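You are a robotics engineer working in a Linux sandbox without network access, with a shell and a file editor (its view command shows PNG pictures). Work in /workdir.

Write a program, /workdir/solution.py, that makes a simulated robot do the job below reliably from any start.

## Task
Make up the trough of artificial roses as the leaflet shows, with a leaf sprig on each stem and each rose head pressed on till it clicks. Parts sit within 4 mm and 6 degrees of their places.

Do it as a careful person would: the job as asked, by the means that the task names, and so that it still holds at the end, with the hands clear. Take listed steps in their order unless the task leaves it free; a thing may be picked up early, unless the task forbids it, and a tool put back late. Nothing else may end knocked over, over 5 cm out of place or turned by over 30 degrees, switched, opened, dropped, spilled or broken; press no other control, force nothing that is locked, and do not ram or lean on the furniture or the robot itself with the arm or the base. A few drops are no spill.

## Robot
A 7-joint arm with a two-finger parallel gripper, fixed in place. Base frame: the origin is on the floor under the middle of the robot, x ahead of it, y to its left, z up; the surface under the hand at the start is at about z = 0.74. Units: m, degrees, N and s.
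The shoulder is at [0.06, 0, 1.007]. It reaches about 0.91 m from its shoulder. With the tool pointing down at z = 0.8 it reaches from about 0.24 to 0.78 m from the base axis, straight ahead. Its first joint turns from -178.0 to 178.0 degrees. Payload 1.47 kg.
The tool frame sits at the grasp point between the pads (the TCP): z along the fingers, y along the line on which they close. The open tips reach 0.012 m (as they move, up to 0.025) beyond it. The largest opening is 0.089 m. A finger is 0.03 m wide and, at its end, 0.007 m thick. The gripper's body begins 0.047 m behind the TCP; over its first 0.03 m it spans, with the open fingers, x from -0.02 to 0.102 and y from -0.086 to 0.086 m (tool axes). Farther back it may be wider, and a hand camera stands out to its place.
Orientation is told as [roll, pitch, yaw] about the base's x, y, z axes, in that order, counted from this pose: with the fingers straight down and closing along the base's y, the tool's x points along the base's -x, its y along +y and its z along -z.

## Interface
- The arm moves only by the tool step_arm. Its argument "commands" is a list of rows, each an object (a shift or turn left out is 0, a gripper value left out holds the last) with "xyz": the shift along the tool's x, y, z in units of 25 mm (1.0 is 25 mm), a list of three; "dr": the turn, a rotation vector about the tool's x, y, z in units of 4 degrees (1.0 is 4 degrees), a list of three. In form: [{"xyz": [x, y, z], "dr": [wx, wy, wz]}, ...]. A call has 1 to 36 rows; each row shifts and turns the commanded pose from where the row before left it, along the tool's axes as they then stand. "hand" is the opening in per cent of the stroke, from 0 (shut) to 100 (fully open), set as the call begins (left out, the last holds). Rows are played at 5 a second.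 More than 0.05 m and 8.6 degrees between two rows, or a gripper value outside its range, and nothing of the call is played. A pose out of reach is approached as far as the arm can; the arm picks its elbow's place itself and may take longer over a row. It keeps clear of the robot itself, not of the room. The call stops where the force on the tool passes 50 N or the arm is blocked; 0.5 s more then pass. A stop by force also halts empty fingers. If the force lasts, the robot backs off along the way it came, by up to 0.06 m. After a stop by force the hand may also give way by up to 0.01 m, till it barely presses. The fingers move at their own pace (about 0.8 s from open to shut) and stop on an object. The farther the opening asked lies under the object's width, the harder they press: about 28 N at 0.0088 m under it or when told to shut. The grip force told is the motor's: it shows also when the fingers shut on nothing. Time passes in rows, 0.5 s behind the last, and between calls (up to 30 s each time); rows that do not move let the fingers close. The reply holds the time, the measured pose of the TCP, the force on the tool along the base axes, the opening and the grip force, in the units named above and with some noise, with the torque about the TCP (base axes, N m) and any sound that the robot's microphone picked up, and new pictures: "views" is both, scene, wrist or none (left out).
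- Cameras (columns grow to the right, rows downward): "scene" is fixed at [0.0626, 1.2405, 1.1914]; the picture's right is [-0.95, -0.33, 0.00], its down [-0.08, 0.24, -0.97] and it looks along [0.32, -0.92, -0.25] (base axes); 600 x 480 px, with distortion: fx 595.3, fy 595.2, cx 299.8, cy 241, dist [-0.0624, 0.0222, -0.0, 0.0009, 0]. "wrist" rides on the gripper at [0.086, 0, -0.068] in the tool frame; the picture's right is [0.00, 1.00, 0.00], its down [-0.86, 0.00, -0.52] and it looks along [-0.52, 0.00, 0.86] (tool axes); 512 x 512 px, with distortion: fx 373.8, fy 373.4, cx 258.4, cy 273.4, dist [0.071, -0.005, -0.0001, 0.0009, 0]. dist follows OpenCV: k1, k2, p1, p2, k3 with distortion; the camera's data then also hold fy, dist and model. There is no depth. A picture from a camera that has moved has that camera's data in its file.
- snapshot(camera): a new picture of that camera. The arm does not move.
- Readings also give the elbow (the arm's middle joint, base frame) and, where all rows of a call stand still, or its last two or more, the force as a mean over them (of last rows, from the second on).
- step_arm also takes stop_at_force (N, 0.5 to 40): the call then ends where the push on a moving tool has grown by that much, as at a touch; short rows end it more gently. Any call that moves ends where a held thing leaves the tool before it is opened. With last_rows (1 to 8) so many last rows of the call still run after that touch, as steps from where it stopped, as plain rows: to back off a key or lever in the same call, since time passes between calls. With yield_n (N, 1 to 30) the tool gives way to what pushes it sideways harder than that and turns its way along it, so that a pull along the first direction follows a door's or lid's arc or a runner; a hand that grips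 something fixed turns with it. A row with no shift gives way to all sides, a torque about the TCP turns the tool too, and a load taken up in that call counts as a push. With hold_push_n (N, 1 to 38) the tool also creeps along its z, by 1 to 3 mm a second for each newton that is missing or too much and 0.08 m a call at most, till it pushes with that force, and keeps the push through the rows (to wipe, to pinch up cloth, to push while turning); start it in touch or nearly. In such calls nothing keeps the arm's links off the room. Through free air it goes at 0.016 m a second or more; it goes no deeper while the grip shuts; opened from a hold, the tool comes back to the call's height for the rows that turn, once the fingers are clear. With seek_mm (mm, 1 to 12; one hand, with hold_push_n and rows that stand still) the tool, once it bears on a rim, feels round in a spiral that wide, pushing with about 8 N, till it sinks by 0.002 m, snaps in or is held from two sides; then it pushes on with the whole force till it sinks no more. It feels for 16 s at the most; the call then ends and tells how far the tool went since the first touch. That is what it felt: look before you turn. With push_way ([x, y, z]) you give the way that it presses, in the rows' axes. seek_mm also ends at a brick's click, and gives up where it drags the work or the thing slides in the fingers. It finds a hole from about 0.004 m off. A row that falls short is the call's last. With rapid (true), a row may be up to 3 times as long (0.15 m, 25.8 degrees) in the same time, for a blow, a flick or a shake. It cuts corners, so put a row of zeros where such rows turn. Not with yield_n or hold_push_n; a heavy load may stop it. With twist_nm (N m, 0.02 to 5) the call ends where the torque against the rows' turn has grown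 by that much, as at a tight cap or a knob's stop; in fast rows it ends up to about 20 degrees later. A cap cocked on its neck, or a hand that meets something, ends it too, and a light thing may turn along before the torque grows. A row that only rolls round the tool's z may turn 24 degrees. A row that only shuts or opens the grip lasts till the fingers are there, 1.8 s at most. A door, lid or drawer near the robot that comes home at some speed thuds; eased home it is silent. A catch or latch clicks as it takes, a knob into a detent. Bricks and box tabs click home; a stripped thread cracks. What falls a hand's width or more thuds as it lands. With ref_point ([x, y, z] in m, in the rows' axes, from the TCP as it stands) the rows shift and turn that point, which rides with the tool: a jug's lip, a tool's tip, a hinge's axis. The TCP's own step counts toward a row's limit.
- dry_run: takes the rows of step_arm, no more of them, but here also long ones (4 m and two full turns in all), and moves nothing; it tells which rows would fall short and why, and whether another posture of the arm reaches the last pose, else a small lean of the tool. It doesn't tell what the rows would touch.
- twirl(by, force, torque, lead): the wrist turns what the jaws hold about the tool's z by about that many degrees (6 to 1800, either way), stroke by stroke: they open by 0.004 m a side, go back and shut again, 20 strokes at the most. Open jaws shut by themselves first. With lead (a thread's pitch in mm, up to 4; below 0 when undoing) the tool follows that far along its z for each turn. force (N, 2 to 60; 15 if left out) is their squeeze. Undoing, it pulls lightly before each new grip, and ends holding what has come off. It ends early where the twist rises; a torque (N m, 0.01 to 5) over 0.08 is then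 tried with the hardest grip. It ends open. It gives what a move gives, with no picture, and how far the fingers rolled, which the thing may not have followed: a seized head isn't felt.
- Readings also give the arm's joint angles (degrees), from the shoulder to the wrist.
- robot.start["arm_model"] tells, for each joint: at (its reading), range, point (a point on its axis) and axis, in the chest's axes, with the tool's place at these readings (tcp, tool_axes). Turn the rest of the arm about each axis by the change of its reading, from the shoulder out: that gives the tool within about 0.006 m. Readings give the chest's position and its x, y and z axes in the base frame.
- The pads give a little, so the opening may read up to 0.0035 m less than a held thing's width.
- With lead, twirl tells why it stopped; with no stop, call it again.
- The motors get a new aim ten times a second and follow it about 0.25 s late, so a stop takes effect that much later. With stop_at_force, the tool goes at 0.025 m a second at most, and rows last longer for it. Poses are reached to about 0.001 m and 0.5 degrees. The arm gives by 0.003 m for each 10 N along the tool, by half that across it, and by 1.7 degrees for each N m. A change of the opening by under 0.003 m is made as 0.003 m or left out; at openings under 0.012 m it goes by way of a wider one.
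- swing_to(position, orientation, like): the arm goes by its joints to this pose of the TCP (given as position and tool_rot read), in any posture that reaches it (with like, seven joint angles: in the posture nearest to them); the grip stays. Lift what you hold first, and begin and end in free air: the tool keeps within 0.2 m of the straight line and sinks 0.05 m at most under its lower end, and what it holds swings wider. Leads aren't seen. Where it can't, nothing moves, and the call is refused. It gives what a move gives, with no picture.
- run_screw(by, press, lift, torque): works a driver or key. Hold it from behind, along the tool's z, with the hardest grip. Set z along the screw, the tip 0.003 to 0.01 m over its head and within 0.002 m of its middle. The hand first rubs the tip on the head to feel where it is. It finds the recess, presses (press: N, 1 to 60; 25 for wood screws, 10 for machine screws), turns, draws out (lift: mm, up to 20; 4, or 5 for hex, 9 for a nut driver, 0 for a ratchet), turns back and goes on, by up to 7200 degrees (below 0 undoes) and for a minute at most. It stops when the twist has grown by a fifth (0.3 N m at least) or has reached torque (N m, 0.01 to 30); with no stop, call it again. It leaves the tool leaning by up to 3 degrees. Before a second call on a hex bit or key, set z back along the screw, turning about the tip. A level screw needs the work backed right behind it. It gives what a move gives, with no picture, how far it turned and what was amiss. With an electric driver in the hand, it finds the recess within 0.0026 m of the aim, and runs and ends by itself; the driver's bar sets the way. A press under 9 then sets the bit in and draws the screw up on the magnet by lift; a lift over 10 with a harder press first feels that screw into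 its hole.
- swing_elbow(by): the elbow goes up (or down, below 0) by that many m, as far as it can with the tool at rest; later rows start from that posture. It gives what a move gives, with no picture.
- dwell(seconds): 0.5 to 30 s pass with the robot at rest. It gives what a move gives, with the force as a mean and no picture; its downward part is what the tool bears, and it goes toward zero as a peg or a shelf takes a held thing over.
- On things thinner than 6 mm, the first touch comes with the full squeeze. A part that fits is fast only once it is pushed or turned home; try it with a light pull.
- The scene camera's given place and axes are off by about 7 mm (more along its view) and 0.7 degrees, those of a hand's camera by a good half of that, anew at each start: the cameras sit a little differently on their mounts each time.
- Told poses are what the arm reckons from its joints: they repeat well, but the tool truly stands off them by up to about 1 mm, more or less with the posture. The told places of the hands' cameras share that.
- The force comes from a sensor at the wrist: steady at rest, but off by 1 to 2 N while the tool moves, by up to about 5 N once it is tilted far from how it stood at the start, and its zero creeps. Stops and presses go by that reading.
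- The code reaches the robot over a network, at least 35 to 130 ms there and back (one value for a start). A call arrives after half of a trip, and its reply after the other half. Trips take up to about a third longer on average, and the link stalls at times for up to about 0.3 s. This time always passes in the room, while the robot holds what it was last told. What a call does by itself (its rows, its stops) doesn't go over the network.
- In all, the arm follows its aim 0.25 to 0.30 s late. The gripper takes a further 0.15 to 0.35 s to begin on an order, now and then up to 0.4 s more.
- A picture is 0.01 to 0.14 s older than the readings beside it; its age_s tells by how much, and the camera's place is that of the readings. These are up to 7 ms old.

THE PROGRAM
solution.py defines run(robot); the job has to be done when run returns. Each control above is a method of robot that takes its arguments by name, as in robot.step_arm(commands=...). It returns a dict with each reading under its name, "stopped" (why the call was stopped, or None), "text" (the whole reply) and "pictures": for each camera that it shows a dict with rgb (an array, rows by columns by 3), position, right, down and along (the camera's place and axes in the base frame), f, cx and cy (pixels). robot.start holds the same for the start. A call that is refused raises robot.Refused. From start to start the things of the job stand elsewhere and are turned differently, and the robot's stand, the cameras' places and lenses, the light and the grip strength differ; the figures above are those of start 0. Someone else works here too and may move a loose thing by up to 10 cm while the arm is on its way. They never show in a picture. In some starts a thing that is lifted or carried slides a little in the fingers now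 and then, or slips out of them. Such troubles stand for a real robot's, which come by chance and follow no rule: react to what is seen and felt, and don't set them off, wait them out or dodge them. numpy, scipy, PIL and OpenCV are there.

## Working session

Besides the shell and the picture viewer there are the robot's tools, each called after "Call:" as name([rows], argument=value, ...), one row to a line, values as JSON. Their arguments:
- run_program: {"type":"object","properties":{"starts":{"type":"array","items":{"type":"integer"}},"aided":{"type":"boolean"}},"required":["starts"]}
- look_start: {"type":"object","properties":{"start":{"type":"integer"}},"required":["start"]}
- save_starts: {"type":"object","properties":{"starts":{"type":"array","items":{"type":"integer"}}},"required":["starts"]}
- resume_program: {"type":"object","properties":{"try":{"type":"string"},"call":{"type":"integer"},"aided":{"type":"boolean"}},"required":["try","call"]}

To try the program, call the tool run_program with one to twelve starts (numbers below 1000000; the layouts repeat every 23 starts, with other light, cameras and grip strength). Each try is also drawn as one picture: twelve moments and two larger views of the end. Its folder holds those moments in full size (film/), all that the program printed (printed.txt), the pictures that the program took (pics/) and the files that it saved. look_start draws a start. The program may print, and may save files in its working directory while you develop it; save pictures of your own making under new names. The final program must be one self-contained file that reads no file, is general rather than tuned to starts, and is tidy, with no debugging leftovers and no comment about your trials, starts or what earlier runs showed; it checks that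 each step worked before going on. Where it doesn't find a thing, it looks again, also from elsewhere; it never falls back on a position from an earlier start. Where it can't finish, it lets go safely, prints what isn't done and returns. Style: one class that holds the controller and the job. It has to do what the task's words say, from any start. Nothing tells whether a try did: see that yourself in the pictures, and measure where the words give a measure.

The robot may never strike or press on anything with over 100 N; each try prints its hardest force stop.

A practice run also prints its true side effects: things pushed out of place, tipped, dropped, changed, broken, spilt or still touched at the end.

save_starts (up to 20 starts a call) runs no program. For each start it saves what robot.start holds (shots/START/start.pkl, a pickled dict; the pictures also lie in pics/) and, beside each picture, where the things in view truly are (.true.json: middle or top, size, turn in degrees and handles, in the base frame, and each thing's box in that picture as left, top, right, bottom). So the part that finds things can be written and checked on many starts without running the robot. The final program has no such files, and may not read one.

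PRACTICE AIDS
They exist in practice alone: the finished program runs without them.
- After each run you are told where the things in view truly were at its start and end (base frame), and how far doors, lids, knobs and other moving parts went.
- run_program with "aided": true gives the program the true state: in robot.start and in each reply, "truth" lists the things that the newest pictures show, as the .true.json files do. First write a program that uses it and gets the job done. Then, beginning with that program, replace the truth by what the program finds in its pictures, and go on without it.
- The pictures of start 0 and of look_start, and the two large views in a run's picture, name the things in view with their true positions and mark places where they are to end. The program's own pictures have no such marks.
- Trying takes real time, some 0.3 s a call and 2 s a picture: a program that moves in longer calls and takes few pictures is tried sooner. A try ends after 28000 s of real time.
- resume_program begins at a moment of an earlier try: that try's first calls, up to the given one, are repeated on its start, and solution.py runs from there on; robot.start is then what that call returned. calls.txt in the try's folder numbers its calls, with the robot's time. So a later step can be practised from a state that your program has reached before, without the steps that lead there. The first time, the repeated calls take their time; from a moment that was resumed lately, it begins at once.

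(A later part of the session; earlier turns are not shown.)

```bash
cd /workdir/dev; cat src/00* src/10* src/20* src/30*
```

```text
"""Makes up the trough of artificial roses: stems, then leaf sprigs, then rose heads."""
from collections import Counter
from types import SimpleNamespace as Bag

import cv2
import numpy as np
from scipy import ndimage, optimize, spatial
from scipy.sparse import csgraph
from scipy.spatial.transform import Rotation

UP = np.array([0.0, 0.0, 1.0])
TOOL_DOWN = np.diag([-1.0, 1.0, -1.0])
TABLE = 0.74
UNSEEN_TOP = 1.02
STROKE = 0.089
FOAM = 0.811
RIM = 0.814
TROUGH_HALF = np.array([0.1675, 0.04])
PITCH = 0.07
RING = 0.008
LEAFLET = {"stem": ("short", "medium", "long", "medium", "short"), "sprig": ("leaf",) * 5,
           "head": ("white", "pink", "purple", "pink", "white")}
STEM_LENGTHS = {"short": 0.135, "medium": 0.16, "long": 0.185}
COLLAR = 0.058
SOCKET_FLOOR = 0.774
STAND_FLOOR, STAND_TOP = 0.746, 0.768
LYING = 64
WIDTHS = {"stem": 0.0059, "sprig": 0.014, "head": 0.041}
OPENINGS = {"stem": 0.02, "sprig": 0.025, "head": 0.054}
DEPTHS = {"stem": FOAM - SOCKET_FLOOR, "sprig": COLLAR, "head": 0.012}
# For a held part: how freely it is fitted (m, rad), and along which of these six it may have slid how far.
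SLIDES = {"stem": ((0.0012, 0.0003, 0.0005, 0.003, 0.03, 0.001), 4, (-0.08, 0.08, -0.2, 0.2, -0.35, 0.35)),
          "sprig": ((0.0012, 0.0003, 0.002, 0.003, 0.03, 0.1), 5, (-0.25, 0.25)),
          "head": ((0.0012, 0.0003, 0.003, 0.003, 0.02, 0.001), 2, (-0.008, 0.008))}
SURVEYS = ((range(-60, 61, 15), (0.48, 0.58, 0.68)), (range(-58, 60, 13), (0.41, 0.52, 0.63, 0.74)))
STANDOFF = 0.06
HOVER = 0.022
CARD_WIDTH, CARD_HEIGHT, CARD_LEAN = 0.42, 0.305, 60


def unit(v):
    v = np.asarray(v, float)
    return v / np.maximum(np.linalg.norm(v, axis=-1, keepdims=True), 1e-12)


def level(degrees):
    """The level unit vector with this bearing."""
    a = np.radians(degrees)
    return np.array([np.cos(a), np.sin(a), 0.0])


def bearing(v):
    return np.degrees(np.arctan2(v[1], v[0]))


def wrap(degrees, period=360.0):
    return (degrees + period / 2) % period - period / 2


def angle(a, b):
    return np.degrees(np.arccos(np.clip(unit(a) @ unit(b), -1, 1)))


def turn(axis, degrees):
    return Rotation.from_rotvec(unit(axis) * np.radians(degrees)).as_matrix()


def axes(z, x=None):
    """The rotation with this z whose x lies as near to the given x as it can."""
    z = unit(z)
    x = np.eye(3)[np.argmin(np.abs(z))] if x is None else np.asarray(x, float)
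    x = unit(x - z * (x @ z))
    return np.column_stack([x, np.cross(z, x), z])


def pose(rot=np.eye(3), at=(0.0, 0.0, 0.0)):
    out = np.eye(4)
    out[:3, :3], out[:3, 3] = rot, at
    return out


def shifted(frame, by):
    return pose(frame[:3, :3], frame[:3, 3] + by)


def drawn_back(tool, by=STANDOFF):
    return shifted(tool, -by * tool[:3, 2])


def nudged(frame, twist):
    """The frame shifted and turned (a rotation vector) along its own axes."""
    return frame @ pose(Rotation.from_rotvec(twist[3:6]).as_matrix(), twist[:3])


def inverse(frame):
    return pose(frame[:3, :3].T, -frame[:3, :3].T @ frame[:3, 3])


def apply(frame, points):
    return np.asarray(points, float) @ frame[:3, :3].T + frame[:3, 3]


def apply_all(frames, point):
    return frames[:, :3, :3] @ point + frames[:, :3, 3]


def gap(a, b):
    """The distance (m) and the angle (degrees) between two frames."""
    cosine = (np.trace(a[:3, :3].T @ b[:3, :3]) - 1) / 2
    return np.linalg.norm(a[:3, 3] - b[:3, 3]), np.degrees(np.arccos(np.clip(cosine, -1, 1)))


def between(a, b, count):
    """Frames along the straight way from a to b, without a."""
    vector = Rotation.from_matrix(a[:3, :3].T @ b[:3, :3]).as_rotvec()
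    return [pose(a[:3, :3] @ Rotation.from_rotvec(vector * t).as_matrix(), a[:3, 3] + t * (b[:3, 3] - a[:3, 3]))
            for t in np.arange(1, count + 1) / count]


def lathe(*profile):
    """Points on the rings (radius, height) of a turned shape."""
    ring = np.array([level(a) for a in range(0, 360, 15)])
    return np.vstack([radius * ring + height * UP for radius, height in profile])


def new_part(kind, variant, frame, floor=TABLE, borne=0.0):
    """A part with its convex pieces (what it looks like) and its balls (the room it takes), from its foot up."""
    if kind == "stem":
        length = STEM_LENGTHS[variant]
        collar = length - COLLAR
        pieces = [("plant", lathe((0.002, 0), (0.0029, 0.002), (0.0029, length - 0.002), (0.002, length))),
                  ("plant", lathe((0.003, collar - 0.005), (0.0052, collar - 0.001), (0.0052, collar)))]
        balls = [(0, 0, z, 0.004) for z in np.linspace(0.004, length - 0.004, 24)]
    elif kind == "sprig":
        length = 0.02
        leaf = np.array([(0.007, 0.002, 0.005), (0.0095, 0.0068, 0.0065), (0.014, 0.0105, 0.008), (0.021, 0.012, 0.0098),
                         (0.028, 0.0105, 0.0103), (0.035, 0.0065, 0.0098), (0.043, 0.0, 0.0087)])
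        leaf = np.vstack([leaf, leaf * [1, -1, 1]])
        pieces = [("plant", lathe((0.0055, 0), (0.0069, 0.0015), (0.0069, length))), ("plant", leaf),
                  ("plant", leaf * [-1, 1, 1]), ("bore", lathe((0.0037, 0))), ("bore", lathe((0.0037, length)))]
        balls = [(0, 0, 0.007, 0.008), (0, 0, 0.013, 0.008)] + [
            (side * x, y, 0.009, 0.006) for side in (-1, 1)
            for x, y in ((0.016, 0.006), (0.016, -0.006), (0.027, 0.005), (0.027, -0.005), (0.037, 0))]
    else:
        length = 0.044
        pieces = [("plant", lathe((0.0053, 0), (0.0053, 0.009))), ("plant", lathe((0.0053, 0.009), (0.009, 0.0163))),
                  ("pale" if variant == "white" else "petal",
                   lathe((0.009, 0.0152), (0.0153, 0.0192), (0.0184, 0.024), (0.0204, 0.031), (0.0214, 0.038),
                         (0.02, 0.0415), (0.014, 0.044)))]
        balls = [(0, 0, 0.006, 0.007), (0, 0, 0.026, 0.018)] + [(*(0.01 * level(a))[:2], 0.033, 0.012) for a in range(0, 360, 60)]
    return Bag(kind=kind, variant=variant, name=f"{variant} {kind}", length=length, pieces=pieces,
               balls=np.array(balls), frame=frame, floor=floor, borne=borne, socket=None)


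def moved(part, frame, **changes):
    return Bag(**{**vars(part), "frame": frame, **changes})


def middle(part):
    return apply(part.frame, UP * part.length * (0.7 if part.kind == "head" else 0.5))


class RoseTrough:
    """The robot's controller, its eyes and the job."""

    def __init__(self, robot):
        self.robot = robot
        model, chest = robot.start["arm_model"], np.array(robot.start["chest position"])
        self.model_angles = np.array(model["at"])
        self.model_points = np.array(model["point"]) + chest
        self.model_axes = unit(model["axis"])
        tool_axes = Rotation.from_matrix(np.array(model["tool_axes"]).T).as_matrix()
        self.model_tool = pose(tool_axes, np.array(model["tcp"]) + chest)
        self.limits = np.array(model["range"])
        self.shoulder = self.model_points[0]
        self.trough, self.table, self.held, self.clicked = None, None, None, False
        self.read(robot.start)
        self.aim = self.tool
        self.mount = inverse(self.tool) @ self.told_camera(robot.start["pictures"]["wrist"])
        self.camera_error = np.eye(4)
        self.balance = np.ones(3, np.float32)
        self.random = np.random.default_rng(0)
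        self.loose, self.placed, self.fastened = [], [], set()
        self.scenery, self.ground = -9 * UP[None], UNSEEN_TOP
        self.stale, self.surveys, self.way_out, self.opening = True, 0, None, self.width
        self.watch()

    # ---------------------------------------------------------------- the arm's model

    def chain(self, q):
        """The joints' points and axes and the tool's frame for each row of joint angles."""
        delta = np.radians(np.atleast_2d(q) - self.model_angles)
        count = len(delta)
        rot, at = np.tile(np.eye(3), (count, 1, 1)), np.zeros((count, 3))
        points, directions = np.empty((count, 7, 3)), np.empty((count, 7, 3))
        for j, (axis, point) in enumerate(zip(self.model_axes, self.model_points)):
            points[:, j], directions[:, j] = rot @ point + at, rot @ axis
            skew = np.cross(np.eye(3), axis)
            step = (np.eye(3) + np.sin(delta[:, j])[:, None, None] * skew
                    + (1 - np.cos(delta[:, j]))[:, None, None] * (skew @ skew))
            rot = rot @ step
            at = points[:, j] - rot @ point
        tools = np.tile(np.eye(4), (count, 1, 1))
        tools[:, :3, :3], tools[:, :3, 3] = rot @ self.model_tool[:3, :3], rot @ self.model_tool[:3, 3] + at
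        return points, directions, tools

    def solve(self, targets, seed=None):
        """Joint angles, elbow up, for each target, and whether they reach it well within the joints' ranges."""
        targets = np.reshape(targets, (-1, 4, 4))
        if seed is None:
            wrist = targets[:, :3, 3] - 0.25 * targets[:, :3, 2] - self.shoulder
            q = np.tile([0.0, 10.0, 0.0, 100.0, 0.0, 60.0, 0.0], (len(targets), 1))
            q[:, 0] = np.degrees(np.arctan2(wrist[:, 1], wrist[:, 0]))
            own = np.swapaxes(self.chain(q)[2][:, :3, :3], 1, 2) @ targets[:, :3, :3]
            q[:, 6] = np.degrees(np.arctan2(own[:, 1, 0] - own[:, 0, 1], own[:, 0, 0] + own[:, 1, 1]))
        else:
            q = np.array(np.broadcast_to(seed, (len(targets), 7)), float)
        free = [0, 1, 3, 4, 5, 6]
        busy, miss = np.arange(len(q)), np.ones(len(q))
        for _ in range(40):
            points, directions, tools = self.chain(q[busy])
            goal = targets[busy]
            spin = Rotation.from_matrix(goal[:, :3, :3] @ np.swapaxes(tools[:, :3, :3], 1, 2)).as_rotvec()
            error = np.hstack([goal[:, :3, 3] - tools[:, :3, 3], 0.3 * spin])
            miss[busy] = np.linalg.norm(error, axis=1)
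            jacobian = np.concatenate([np.cross(directions, tools[:, None, :3, 3] - points), 0.3 * directions], 2)[:, free]
            normal = jacobian @ np.swapaxes(jacobian, 1, 2) + (1e-5 + 0.02 * miss[busy])[:, None, None] * np.eye(6)
            step = np.degrees(np.linalg.solve(normal, jacobian @ error[..., None])[..., 0])
            q[busy[:, None], free] += step / np.maximum(1, np.abs(step).max(1, keepdims=True) / 25)
            q[:, 3] = np.maximum(q[:, 3], 20.0)
            busy = busy[miss[busy] > 1e-4]
            if not len(busy):
                break
        if seed is None:
            q[:, 6] = wrap(q[:, 6])
        inside = np.all((q > self.limits[:, 0] + 5) & (q < self.limits[:, 1] - 5), axis=1)
        return q, (miss < 3e-4) & inside & (q[:, 3] > 26)

    # ---------------------------------------------------------------- moving

    def read(self, reply):
        """Takes in the readings; a part that has left the fingers is a setback."""
        rot = Rotation.from_euler("xyz", reply["tool_rot"], degrees=True).as_matrix() @ TOOL_DOWN
        self.tool = pose(rot, reply["position"])
        self.q = np.array(reply["joint angles"], float)
        self.width = reply["grip_width"]
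        self.force = np.array(reply["wrist_force"])
        self.clicked = self.clicked or any(word in reply["text"].partition("heard")[2] for word in ("snap", "click"))
        stopped = reply["stopped"]
        if stopped:
            self.aim = self.tool
        if self.held and ("left the tool" in (stopped or "") or self.width < 0.3 * WIDTHS[self.held.kind]):
            name, self.held = self.held.name, None
            raise RuntimeError(f"the {name} slipped out of the fingers")
        return stopped

    def play(self, frames, **options):
        """Sends the tool through these frames, one row each. Returns why it stopped, or None."""
        for first in range(0, len(frames), 36):
            rows = []
            for frame in frames[first:first + 36]:
                step = inverse(self.aim) @ frame
                spin = np.degrees(Rotation.from_matrix(step[:3, :3]).as_rotvec())
                rows.append({"xyz": (step[:3, 3] / 0.025).tolist(), "dr": (spin / 4).tolist()})
                self.aim = frame
            stopped = self.read(self.robot.step_arm(commands=rows, **options))
            if stopped:
                return stopped
        return None

    def go(self, frames, **options):
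        """Plays frames that nothing should stop."""
        stopped = self.play(frames, **options)
        if stopped:
            raise RuntimeError(stopped)

    def line(self, target, pace=0.025, **options):
        distance, degrees = gap(self.aim, target)
        self.go(between(self.aim, target, int(max(distance / pace, degrees / 7)) + 1), **options)

    def settle(self, target):
        """Goes straight to the target and takes out what the arm falls short of it."""
        self.line(target, 0.015)
        if gap(self.tool, target)[0] > 0.0004:
            self.go([shifted(self.aim, target[:3, 3] - self.tool[:3, 3])])

    def swing(self, q):
        self.aim = self.chain(q)[2][0]
        rpy = Rotation.from_matrix(self.aim[:3, :3] @ TOOL_DOWN).as_euler("xyz", degrees=True)
        stopped = self.read(self.robot.swing_to(position=self.aim[:3, 3].tolist(), orientation=rpy.tolist(), like=q.tolist()))
        if stopped:
            raise RuntimeError(stopped)

    def grip(self, width):
        self.opening = width or self.opening
        self.play([self.aim], hand=float(np.clip(100 * width / STROKE, 0, 100)))

    # ---------------------------------------------------------------- pictures

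    @staticmethod
    def told_camera(picture):
        rot = Rotation.from_matrix(np.column_stack([picture["right"], picture["down"], picture["along"]]))
        return pose(rot.as_matrix(), picture["position"])

    def view_of(self, picture):
        """The picture with its camera, and with maps of its brightness and of the job's colours."""
        lens = np.array([[picture["f"], 0, picture["cx"]], [0, picture.get("fy", picture["f"]), picture["cy"]], [0, 0, 1.0]])
        told = self.told_camera(picture)
        return self.develop(Bag(rgb=np.asarray(picture["rgb"]), told=told, frame=told, lens=lens,
                                dist=np.array(picture.get("dist", np.zeros(5)), float)))

    def develop(self, view):
        view.colour = view.rgb.astype(np.float32) * self.balance
        view.grey = view.colour.mean(2)
        red, green, blue = np.moveaxis(np.log(cv2.GaussianBlur(view.colour, (0, 0), 0.7) + 6), 2, 0)
        ramp = lambda x, low, high: np.clip((x - low) / (high - low), 0, 1)
        view.plant = ramp(green - red + (green - blue) / 2, 0.19, 0.32) * ramp(green - blue, 0.14, 0.28)
        view.olive = ramp(green - blue, 0.04, 0.14) * ramp(green - red, -0.1, -0.03)
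        view.petal = ramp(red - green, 0.15, 0.4) * ramp(blue - green, 0.0, 0.12)
        view.wood = ramp(red - green, 0.07, 0.13) * ramp(green - blue, 0.12, 0.2)
        view.pale = (1 - view.plant) * (1 - view.petal)
        return view

    def look(self):
        """A view of the room from the wrist; its in_hand is the same picture as a view of the held part, in the tool's frame."""
        view = self.view_of(self.robot.snapshot(camera="wrist")["pictures"]["wrist"])
        view.frame = view.told @ self.camera_error
        in_hand = moved(view, self.mount @ self.camera_error, free=np.zeros(view.grey.shape, np.uint8))
        in_hand.free[4:-2, 2:-2] = 1
        hull = lambda points: cv2.convexHull(self.pixels(in_hand, points).astype(np.int32))
        for outline in self.finger_outlines(self.width):
            cv2.fillConvexPoly(in_hand.free, hull(outline), 0)
        view.free, view.in_hand = in_hand.free.copy(), in_hand
        for _, points in self.held.pieces if self.held else ():
            cv2.fillConvexPoly(view.free, hull(apply(self.held.frame, points)), 0)
            cv2.polylines(view.free, [hull(apply(self.held.frame, points))], True, 0, 13)
        return view

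    @staticmethod
    def knuckle(width):
        """The y and z of a finger's outer pivot."""
        y = width / 2 + 0.026
        return y, np.sqrt(0.055 ** 2 - (y - 0.035) ** 2) - 0.0909

    def finger_outlines(self, width, slack=0.002):
        y, z = self.knuckle(width)
        profile = ((width / 2 - slack, z + 0.061 + slack), (width / 2 + 0.008 + slack, z + 0.061 + slack),
                   (width / 2 + 0.018 + slack, z + 0.035), (width / 2 - slack, z - 0.01), (y + 0.025, z - 0.01))
        return [[(x, side * a, b) for x in (-0.015 - slack, 0.015 + slack) for a, b in profile] for side in (-1, 1)]

    def set_balance(self, views):
        """Takes the colour cast out, so that the table is grey."""
        pixels = np.vstack([view.rgb[40:330:6, ::6].reshape(-1, 3) for view in views]).astype(np.float32) + 1
        tints = np.log(pixels / pixels[:, 1:2])
        tint = np.median(tints, 0)
        for width in (0.1, 0.05, 0.03):
            tint = tints[np.abs(tints - tint).max(1) < width].mean(0)
        self.balance = np.exp(tint.mean() - tint).astype(np.float32)
        for view in views:
            self.develop(view)

    @staticmethod
    def pixels(view, points):
        local = (np.asarray(points, float) - view.frame[:3, 3]) @ view.frame[:3, :3]
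        depth = np.maximum(local[..., 2], 1e-3)
        x, y = np.clip(local[..., 0] / depth, -2, 2), np.clip(local[..., 1] / depth, -2, 2)
        k1, k2, p1, p2, k3 = view.dist
        r2 = x * x + y * y
        bend = 1 + r2 * (k1 + r2 * (k2 + r2 * k3))
        u = x * bend + 2 * p1 * x * y + p2 * (r2 + 2 * x * x)
        v = y * bend + p1 * (r2 + 2 * y * y) + 2 * p2 * x * y
        return np.stack([view.lens[0, 0] * u + view.lens[0, 2], view.lens[1, 1] * v + view.lens[1, 2]], -1)

    @staticmethod
    def rays(view, pixels):
        flat = cv2.undistortPoints(np.array(pixels, float).reshape(-1, 1, 2), view.lens, view.dist).reshape(-1, 2)
        return unit(np.c_[flat, np.ones(len(flat))] @ view.frame[:3, :3].T).reshape(np.shape(pixels)[:-1] + (3,))

    def on_level(self, view, pixels, height):
        """Where these pixels' rays meet the level plane at that height."""
        rays, eye = self.rays(view, pixels), view.frame[:3, 3]
        return eye + rays * ((height - eye[2]) / np.minimum(rays[..., 2:], -1e-6))

    def eye_pose(self, eye, target, top):
        """The tool's frame that puts the camera at eye, aimed at target, with the picture's top toward top."""
        along = unit(target - eye)
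        return pose(axes(along, np.cross(along, top)), eye) @ inverse(self.mount)
```

```bash
cd /workdir/dev; cat src/40* src/50* src/60*
```

```text
    # ---------------------------------------------------------------- the trough and the camera's mounting

    def sample(self, view, image, points):
        """The image's values where these points show, and whether the hand and the picture's edge leave them in sight."""
        uv = self.pixels(view, points).astype(np.float32)
        count, shape = uv.size // 2, uv.shape[:-1]
        flat = np.resize(uv, (count // 256 + 1, 256, 2))
        values = cv2.remap(image, flat, None, cv2.INTER_LINEAR, borderMode=cv2.BORDER_REPLICATE)
        seen = cv2.remap(view.free, flat, None, cv2.INTER_NEAREST).ravel()[:count] > 0
        return values.reshape(flat.size // 2, -1)[:count].reshape(shape + image.shape[2:]), seen.reshape(shape)

    @staticmethod
    def grid(centre, half, cell):
        """A level square of points about centre; rows run along y and columns along x."""
        steps = np.arange(-round(half / cell), round(half / cell) + 1) * cell
        return centre + np.stack(np.broadcast_arrays(steps[None], steps[:, None], 0.0), -1)

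    def rings_in(self, view):
        """The pale rings that show in the foam's plane."""
        cell = 0.001
        centre = self.on_level(view, [256, 230], FOAM)
        points = self.grid(centre, 0.32, cell)
        light, seen = self.sample(view, np.log(view.grey + 6), points)
        foam, _ = self.sample(view, view.olive, points)
        r = np.hypot(*np.mgrid[-14:15, -14:15]) * cell
        band = lambda image, low, high: cv2.filter2D(image, -1, ((r >= low) & (r < high)) / np.sum((r >= low) & (r < high)))
        ring = band(light, 0.005, 0.0075)
        score = np.minimum(ring - band(light, 0.01, 0.014), 2 * (ring - band(light, 0, 0.003)))
        score *= (band(foam, 0.01, 0.014) > 0.6) & seen
        peaks = (score > 0.18) & (score == ndimage.maximum_filter(score, 21))
        return points[peaks]

    @staticmethod
    def sockets_of(trough):
        return apply(trough, [[PITCH * k, 0, 0] for k in range(-2, 3)])

    def find_trough(self, views):
        """The frame of the row of five sockets, or None."""
        rings = np.vstack([self.rings_in(view) for view in views])
        if len(rings) < 3:
            return None
        spots = np.array([(x, y, 0) for x in (-0.155, 0.155, -0.2, 0.2) for y in (-0.015, 0, 0.015)])
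        best, found = 0, None
        for a in rings[np.unique(np.round(rings / 0.01), axis=0, return_index=True)[1]]:
            for b in rings[np.abs(np.linalg.norm(rings - a, axis=1) - 2 * PITCH) < 0.008][:3]:
                for middle_socket in (a, (a + b) / 2):
                    frame = pose(axes(UP, b - a), middle_socket)
                    hits = (spatial.distance.cdist(self.sockets_of(frame), rings) < 0.008).sum(1)
                    if np.count_nonzero(hits) >= 3:
                        foam = self.share(views, "olive", apply(frame, spots)).reshape(2, -1).mean(1)
                        score = np.count_nonzero(hits) + 3 * (foam[0] - foam[1]) + 0.01 * hits.sum()
                        if score > max(best, 4.8):
                            best, found = score, frame
        return found

    def ring_centre(self, view, guess):
        """The pixel of the socket's middle, from its ring's outer edge, or None."""
        spokes = np.array([level(a) for a in range(0, 360, 10)])
        centre = np.array(guess, float)
        for reach in (0.0045, 0.003, 0.0015):
            radii = RING + np.arange(-reach, reach, 0.00025)
            points = centre + spokes[:, None] * radii[:, None]
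            inner, seen = self.sample(view, view.grey, points - 0.0008 * spokes[:, None])
            outer, also = self.sample(view, view.grey, points + 0.0008 * spokes[:, None])
            plant, _ = self.sample(view, view.plant, points)
            drop = (inner - outer) / (inner + outer + 8)
            good = seen.all(1) & also.all(1) & (drop.max(1) > 0.08) & (plant.max(1) < 0.5)
            if good.sum() < 22:
                return None
            edge = radii[0] + 0.00025 * self.peak(inner - outer)
            terms = np.c_[spokes[:, :2], np.ones(36)][good]
            weight = np.ones(len(terms))
            for _ in range(6):
                fit = np.linalg.lstsq(terms * weight[:, None], edge[good] * weight, rcond=None)[0]
                misfit = terms @ fit - edge[good]
                weight = 1 / np.sqrt(1 + (misfit / 0.0003) ** 2)
            centre[:2] += fit[:2]
        round_enough = np.sum(np.abs(misfit) < 0.0004) >= 20 and abs(fit[2] - RING) < 0.0008
        return self.pixels(view, centre) if round_enough else None

    @staticmethod
    def peak(rows):
        """Where each row has its top, between samples."""
        at = np.clip(rows.argmax(1), 1, rows.shape[1] - 2)
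        before, top, after = (rows[np.arange(len(rows)), at + k] for k in (-1, 0, 1))
        return at + np.clip((after - before) / np.maximum(2 * (2 * top - before - after), 1e-9), -1, 1)

    def sightings(self, views, trough):
        found = [(view, k, self.ring_centre(view, socket))
                 for view in views for k, socket in enumerate(self.sockets_of(trough))]
        return [sighting for sighting in found if sighting[2] is not None]

    def fit_trough(self, views, calibrate=False):
        """Sets the trough, and if asked how the camera really sits on the hand, by the sockets' places in these views."""
        for _ in range(2):
            sightings = self.sightings(views, self.trough)
            if len({k for _, k, _ in sightings}) < 2 or len(sightings) < 3:
                return False
            spreads = np.r_[0.01, 0.01, 0.1, np.repeat([0.004, 0.008] if calibrate else [], 3)]

            def misfit(x):
                sockets = self.sockets_of(nudged(self.trough, [*x[1:3], x[0], 0, 0, x[3]]))
                if calibrate:
                    self.camera_error = nudged(np.eye(4), x[4:])
                    for view in views:
                        view.frame = view.told @ self.camera_error
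                pixels = [self.pixels(view, sockets[k]) - pixel for view, k, pixel in sightings]
                return np.r_[np.ravel(pixels) / 0.4, x[1:] / spreads, (sockets[2, 2] - FOAM) / 0.0005]

            x = optimize.least_squares(misfit, np.zeros(len(spreads) + 1), loss="soft_l1", x_scale=0.001).x
            misfit(x)
            self.move_trough(nudged(self.trough, [*x[1:3], x[0], 0, 0, x[3]]))
        return True

    def move_trough(self, frame):
        for part in self.placed:
            part.frame = frame @ inverse(self.trough) @ part.frame
        self.trough = frame

    # ---------------------------------------------------------------- fitting a part's shape to pictures

    def outline(self, view, part):
        """Points on the part's outline in this view, their outward directions in the picture and their pieces' looks."""
        eye = apply(inverse(part.frame), view.frame[:3, 3])
        hulls = []
        for looks, points in part.pieces:
            if looks == "bore" and (eye - points[0]) @ UP * (points[0, 2] - part.length / 2) <= 0:
                continue
            uv = self.pixels(view, apply(part.frame, points))
            order = cv2.convexHull(uv.astype(np.float32), returnPoints=False)[:, 0]
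            sides = np.roll(uv[order], -1, 0) - uv[order]
            hulls.append(Bag(looks=looks, points=points[order], uv=uv[order], lengths=np.linalg.norm(sides, axis=1),
                             normals=unit(sides[:, ::-1] * [1, -1]), depth=np.linalg.norm(points.mean(0) - eye)))
        found = []
        for hull in hulls:
            run = np.r_[0, np.cumsum(np.minimum(hull.lengths, 2 + hull.lengths / 3))]
            at = np.linspace(0, run[-1], int(np.clip(run[-1] / 2, 8, 70)), endpoint=False)
            side = np.searchsorted(run, at, "right") - 1
            share = ((at - run[side]) / (run[side + 1] - run[side]))[:, None]
            points = apply(part.frame, hull.points[side] * (1 - share) + np.roll(hull.points, -1, 0)[side] * share)
            uv, shown = self.pixels(view, points), points[:, 2] > part.floor - 0.004
            for other in hulls:
                hides = other.looks == hull.looks or other.depth < hull.depth
                if other is not hull and hides and "bore" not in (hull.looks, other.looks):
                    shown &= np.max(uv @ other.normals.T - np.sum(other.uv * other.normals, 1), 1) > 1
            found.append((points[shown], hull.normals[side][shown], np.full(shown.sum(), hull.looks)))
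        return [np.concatenate(column) for column in zip(*found)]

    def edges(self, view, part, reach):
        """For each outline point in sight: the point, its direction, the picture's edge across it and that edge's worth."""
        points, normals, looks = self.outline(view, part)
        uv = self.pixels(view, points)
        inside = np.all((uv > 2) & (uv < np.array(view.free.shape[::-1]) - 3), 1)
        inside[inside] = view.free[tuple(uv[inside, ::-1].round().astype(int).T)] > 0
        if inside.sum() < 6:
            return None
        points, normals, looks, uv = points[inside], normals[inside], looks[inside], uv[inside]
        scale = view.lens[0, 0] / np.linalg.norm(points.mean(0) - view.frame[:3, 3])
        span = int(np.clip(reach * scale, 2, 30)) + 1
        steps = np.arange(-span - 7, span + 8)
        across = (uv[:, None] + normals[:, None] * steps[:, None]).astype(np.float32)
        along = lambda image: cv2.remap(image, across, None, cv2.INTER_LINEAR, borderMode=cv2.BORDER_REPLICATE)
        ahead = lambda rows, by: np.roll(rows, -by, 1)
        colour = along(view.colour)
        grey = ndimage.uniform_filter1d(colour.mean(2), 7, axis=1)
        change = ahead(colour, 1) - ahead(colour, -1)
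        brighter = change.mean(2)
        contrast = np.sqrt(brighter ** 2 + 4 * change.var(2)) / (grey + 12)
        strength = contrast / (contrast + 0.15)
        fits = np.where(brighter > 0, 1.0, 0.0)
        for name in set(looks) - {"bore"}:
            own = along(getattr(view, name))
            beyond = np.max([ahead(strength, by) for by in (4, 5, 6)], 0) if name == "pale" else ahead(own, 2)
            fits[looks == name] = (np.maximum(ahead(own, -2), ahead(own, -3)) * (1 - 0.8 * beyond))[looks == name]
        crest = (contrast >= ahead(contrast, 1)) & (contrast >= ahead(contrast, -1)) & (along(view.free) > 0)
        worth = strength * fits * crest * (np.abs(steps) <= span)
        best, rows = np.argmax(worth * np.exp(-0.7 * (steps / span) ** 2), 1).clip(1), np.arange(len(uv))
        offset = steps[best] - 1 + self.peak(contrast[rows[:, None], best[:, None] + [-1, 0, 1]])
        return Bag(view=view, points=points, normals=normals, uv=uv + normals * offset[:, None], offset=offset,
                   scale=scale, worth=np.clip(worth[rows, best] / 0.15 - 0.5, 0, 1))

    def fit(self, part, views, spread, pivot=None, reaches=(0.008, 0.005, 0.003, 0.002, 0.0012, 0.0012)):
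        """Moves the part's frame onto its edges in the views; spread (m, rad) tells how freely, along the pivot's axes.

        Returns the share of the outline that the better views bear out, and sets part.evidence.
        """
        pivot = pose(part.frame[:3, :3], middle(part)) if pivot is None else pivot
        own, twist, spread = inverse(pivot) @ part.frame, np.zeros(6), np.array(spread, float)
        for reach in reaches:
            found = [edges for edges in (self.edges(view, part, reach) for view in views) if edges]
            if not found:
                break
            rows, misses, weights, limits = [], [], [], []
            here = nudged(pivot, twist)
            for edges in found:
                arms = edges.points - here[:3, 3]
                moves = [np.broadcast_to(axis, arms.shape) for axis in here[:3, :3].T]
                moves += [np.cross(axis, arms) for axis in here[:3, :3].T]
                shifts = self.pixels(edges.view, edges.points + 1e-4 * np.array(moves)) - self.pixels(edges.view, edges.points)
                rows.append(np.sum(shifts * edges.normals, 2).T / 1e-4)
                misses.append(edges.offset)
                weights.append(edges.worth / (1 + (0.0006 * edges.scale) ** 2) / 3)
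                limits.append(np.full(len(arms), 0.5 + reach * edges.scale / 3))
            rows, misses, weights, limits = map(np.concatenate, (rows, misses, weights, limits))
            step = np.zeros(6)
            for _ in range(4):
                weight = weights / (1 + ((misses - rows @ step) / limits) ** 2)
                step = np.linalg.solve(rows.T * weight @ rows + np.diag(spread ** -2),
                                       rows.T * weight @ misses - twist / spread ** 2)
            twist += step
            part.frame = nudged(pivot, twist) @ own
        borne = [edges.worth * (np.abs(edges.offset) < 1 + 0.0007 * edges.scale) for edges in found]
        part.evidence = sum(np.sum(hits - 0.4) for hits in borne)
        shares = sorted((hits.sum() / max(len(hits), 25) for hits in borne), reverse=True)
        return float(np.mean(shares[:(len(shares) + 1) // 2])) if shares else 0.0

    # ---------------------------------------------------------------- the table and what stands on it

    def stereo(self, a, b, cell=0.0015):
        """The surface points that two views from the same height agree on, levelled by the table top."""
        eye, base = a.frame[:3, 3], (b.frame[:3, 3] - a.frame[:3, 3]) * [1, 1, 0]
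        length, height = np.linalg.norm(base), eye[2] - TABLE
        lowest = -int(length * 0.8 / (height + 0.8) / cell)
        count = (int(length * 0.28 / (height - 0.28) / cell) - lowest) // 16 * 16 + 16
        plane = apply(pose(axes(UP, base), eye + base / 2 - UP * height), self.grid(np.zeros(3), 0.36, cell))
        pictures, seen = [], []
        for view in (a, b):
            picture, free = self.sample(view, cv2.GaussianBlur(np.uint8(255 * np.sqrt(view.rgb / 255)), (0, 0), 0.7), plane)
            pictures.append(cv2.copyMakeBorder(picture, 0, 0, lowest + count, -lowest, cv2.BORDER_CONSTANT))
            seen.append(free)
        matcher = cv2.StereoSGBM_create(lowest, count, 5, P1=600, P2=4000, disp12MaxDiff=1, preFilterCap=31, uniquenessRatio=12,
                                        speckleWindowSize=60, speckleRange=2, mode=cv2.STEREO_SGBM_MODE_SGBM_3WAY)
        size = len(plane)
        shift = matcher.compute(*pictures)[:, lowest + count:lowest + count + size] / 16
        column = np.arange(size) - shift
        good = (shift >= lowest) & seen[0] & (column >= 0) & (column < size)
        good &= np.take_along_axis(seen[1], np.clip(column, 0, size - 1).astype(int), 1)
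        plane, shift = plane[good], shift[good] * cell
        terms, table = np.c_[(plane - eye)[:, :2], np.ones(len(plane))], np.zeros(3)
        for thickness in (0.02, 0.01, 0.006, 0.004, 0.003):
            flat = np.abs(shift - terms @ table) < thickness * length / height
            if flat.sum() > 3000:
                table = np.linalg.lstsq(terms[flat], shift[flat], rcond=None)[0]
        shift -= terms @ table
        return plane + (eye - plane) * (shift / (length + shift))[:, None]

    @staticmethod
    def cells(points, cell):
        """A number for each little cube that holds any of these points; the next cube up has the next number."""
        return np.unique((np.round(points / cell).astype(np.int64) + 2048) @ [1 << 24, 1 << 12, 1])

    @staticmethod
    def centres(cells, cell):
        return (((cells[:, None] >> [24, 12, 0]) & 4095) - 2048) * cell

    def surfaces(self, views, cell=0.004):
        """The points of the table top and of all above it that several pairs of views agree on."""
        found = []
        for k, a in enumerate(views):
            for b in views[:k]:
                if 0.05 < gap(a.frame, b.frame)[0] < 0.155 and abs(a.frame[2, 3] - b.frame[2, 3]) < 0.01:
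                    points = self.stereo(a, b)
                    found.append(self.cells(points[points[:, 2] > TABLE - 0.01], cell))
        cells, votes = np.unique(np.concatenate(found), return_counts=True)
        stacked = votes * (np.diff(cells, prepend=0) == 1)
        near = votes + np.roll(stacked, -1) + np.roll(votes, 1) * (stacked > 0)
        return self.centres(cells[(votes >= 2) & (near >= 4)], cell)

    def carve(self, views, looks, cell=0.002):
        """The points above the table that have these looks in most views, and in which share of the views."""
        found = []
        for view in views:
            pixels = np.argwhere((getattr(view, looks) > 0.5) & (view.free > 0))[:, ::-1]
            if len(pixels):
                heights = np.arange(TABLE + 0.004, TABLE + 0.2, 2 * cell)
                found.append(self.cells(self.on_level(view, pixels, heights[:, None, None]).reshape(-1, 3), cell))
        cells, votes = np.unique(np.concatenate(found + [np.zeros(0, np.int64)]), return_counts=True)
        points = self.centres(cells[votes >= 3], cell)
        return points, self.share(views, looks, points)

    def share(self, views, looks, points):
        """How far each point has these looks, as a mean over the views in which the trough does not hide it."""
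        total, count = np.zeros(len(points)), np.full(len(points), 0.3)
        for view in views if len(points) else ():
            values, seen = self.sample(view, getattr(view, looks), points)
            if self.trough is not None:
                ray = view.frame[:3, 3] - points
                seen &= ~self.over_trough(points + ray * (RIM - points[:, 2:]) / ray[:, 2:]) | (points[:, 2] > FOAM - 0.001)
            total, count = total + values * seen, count + seen
        return total / count

    def over_trough(self, points, slack=0.0):
        return np.all(np.abs(apply(inverse(self.trough), points)[..., :2]) < TROUGH_HALF + slack, -1)

    def leaflets(self, cloud):
        """The leaning cards, of which the cloud holds only the lower part, in full; and the rest of the cloud."""
        cards = [np.zeros((0, 3))]
        for _ in range(3):
            high = cloud[(cloud[:, 2] > TABLE + 0.03) & ~self.over_trough(cloud, 0.01)]
            best = (0, None, None)
            for facing in np.arange(0, 360, 1.5):
                frame = axes(turn(level(facing), CARD_LEAN) @ UP, level(facing))
                counts = np.convolve(np.bincount(np.int64((high @ frame[:, 2] + 3) / 0.003), minlength=3), np.ones(3), "same")
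                best = max(best, (counts.max(), frame, (counts.argmax() + 0.5) * 0.003 - 3), key=lambda entry: entry[0])
            if not best[0]:
                break
            card = pose(best[1], best[1][:, 2] * best[2])
            local = apply(inverse(card), high)
            on_card = np.abs(local[:, 2]) < 0.006
            along = np.sort(local[on_card & (high[:, 2] > TABLE + 0.06), 0])
            along = max(np.split(along, np.flatnonzero(np.diff(along) > 0.03) + 1), key=len)
            if len(along) < 250:
                break
            local = apply(inverse(card), cloud)
            bare = local[(cloud[:, 2] < TABLE + 0.005) & (local[:, 2] < -0.01) & (local[:, 2] > -0.06), 0]
            unseen = max(0, CARD_WIDTH - np.ptp(along))
            before, after = (np.sort(np.r_[beyond[beyond > 0], np.full(21, unseen)])[20] for beyond in (along[0] - bare, bare - along[-1]))
            xs = np.arange(along[0] - before - 0.005, along[-1] + after + 0.01, 0.006)
            ys = (TABLE - card[2, 3]) / card[2, 1] + np.arange(0, CARD_HEIGHT, 0.006)
            cards.append(apply(card, [(x, y, 0) for x in xs for y in ys]))
            cloud = cloud[(local[:, 2] > 0.012) | (local[:, 0] < xs[0]) | (local[:, 0] > xs[-1])]
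        return np.vstack(cards), cloud
```

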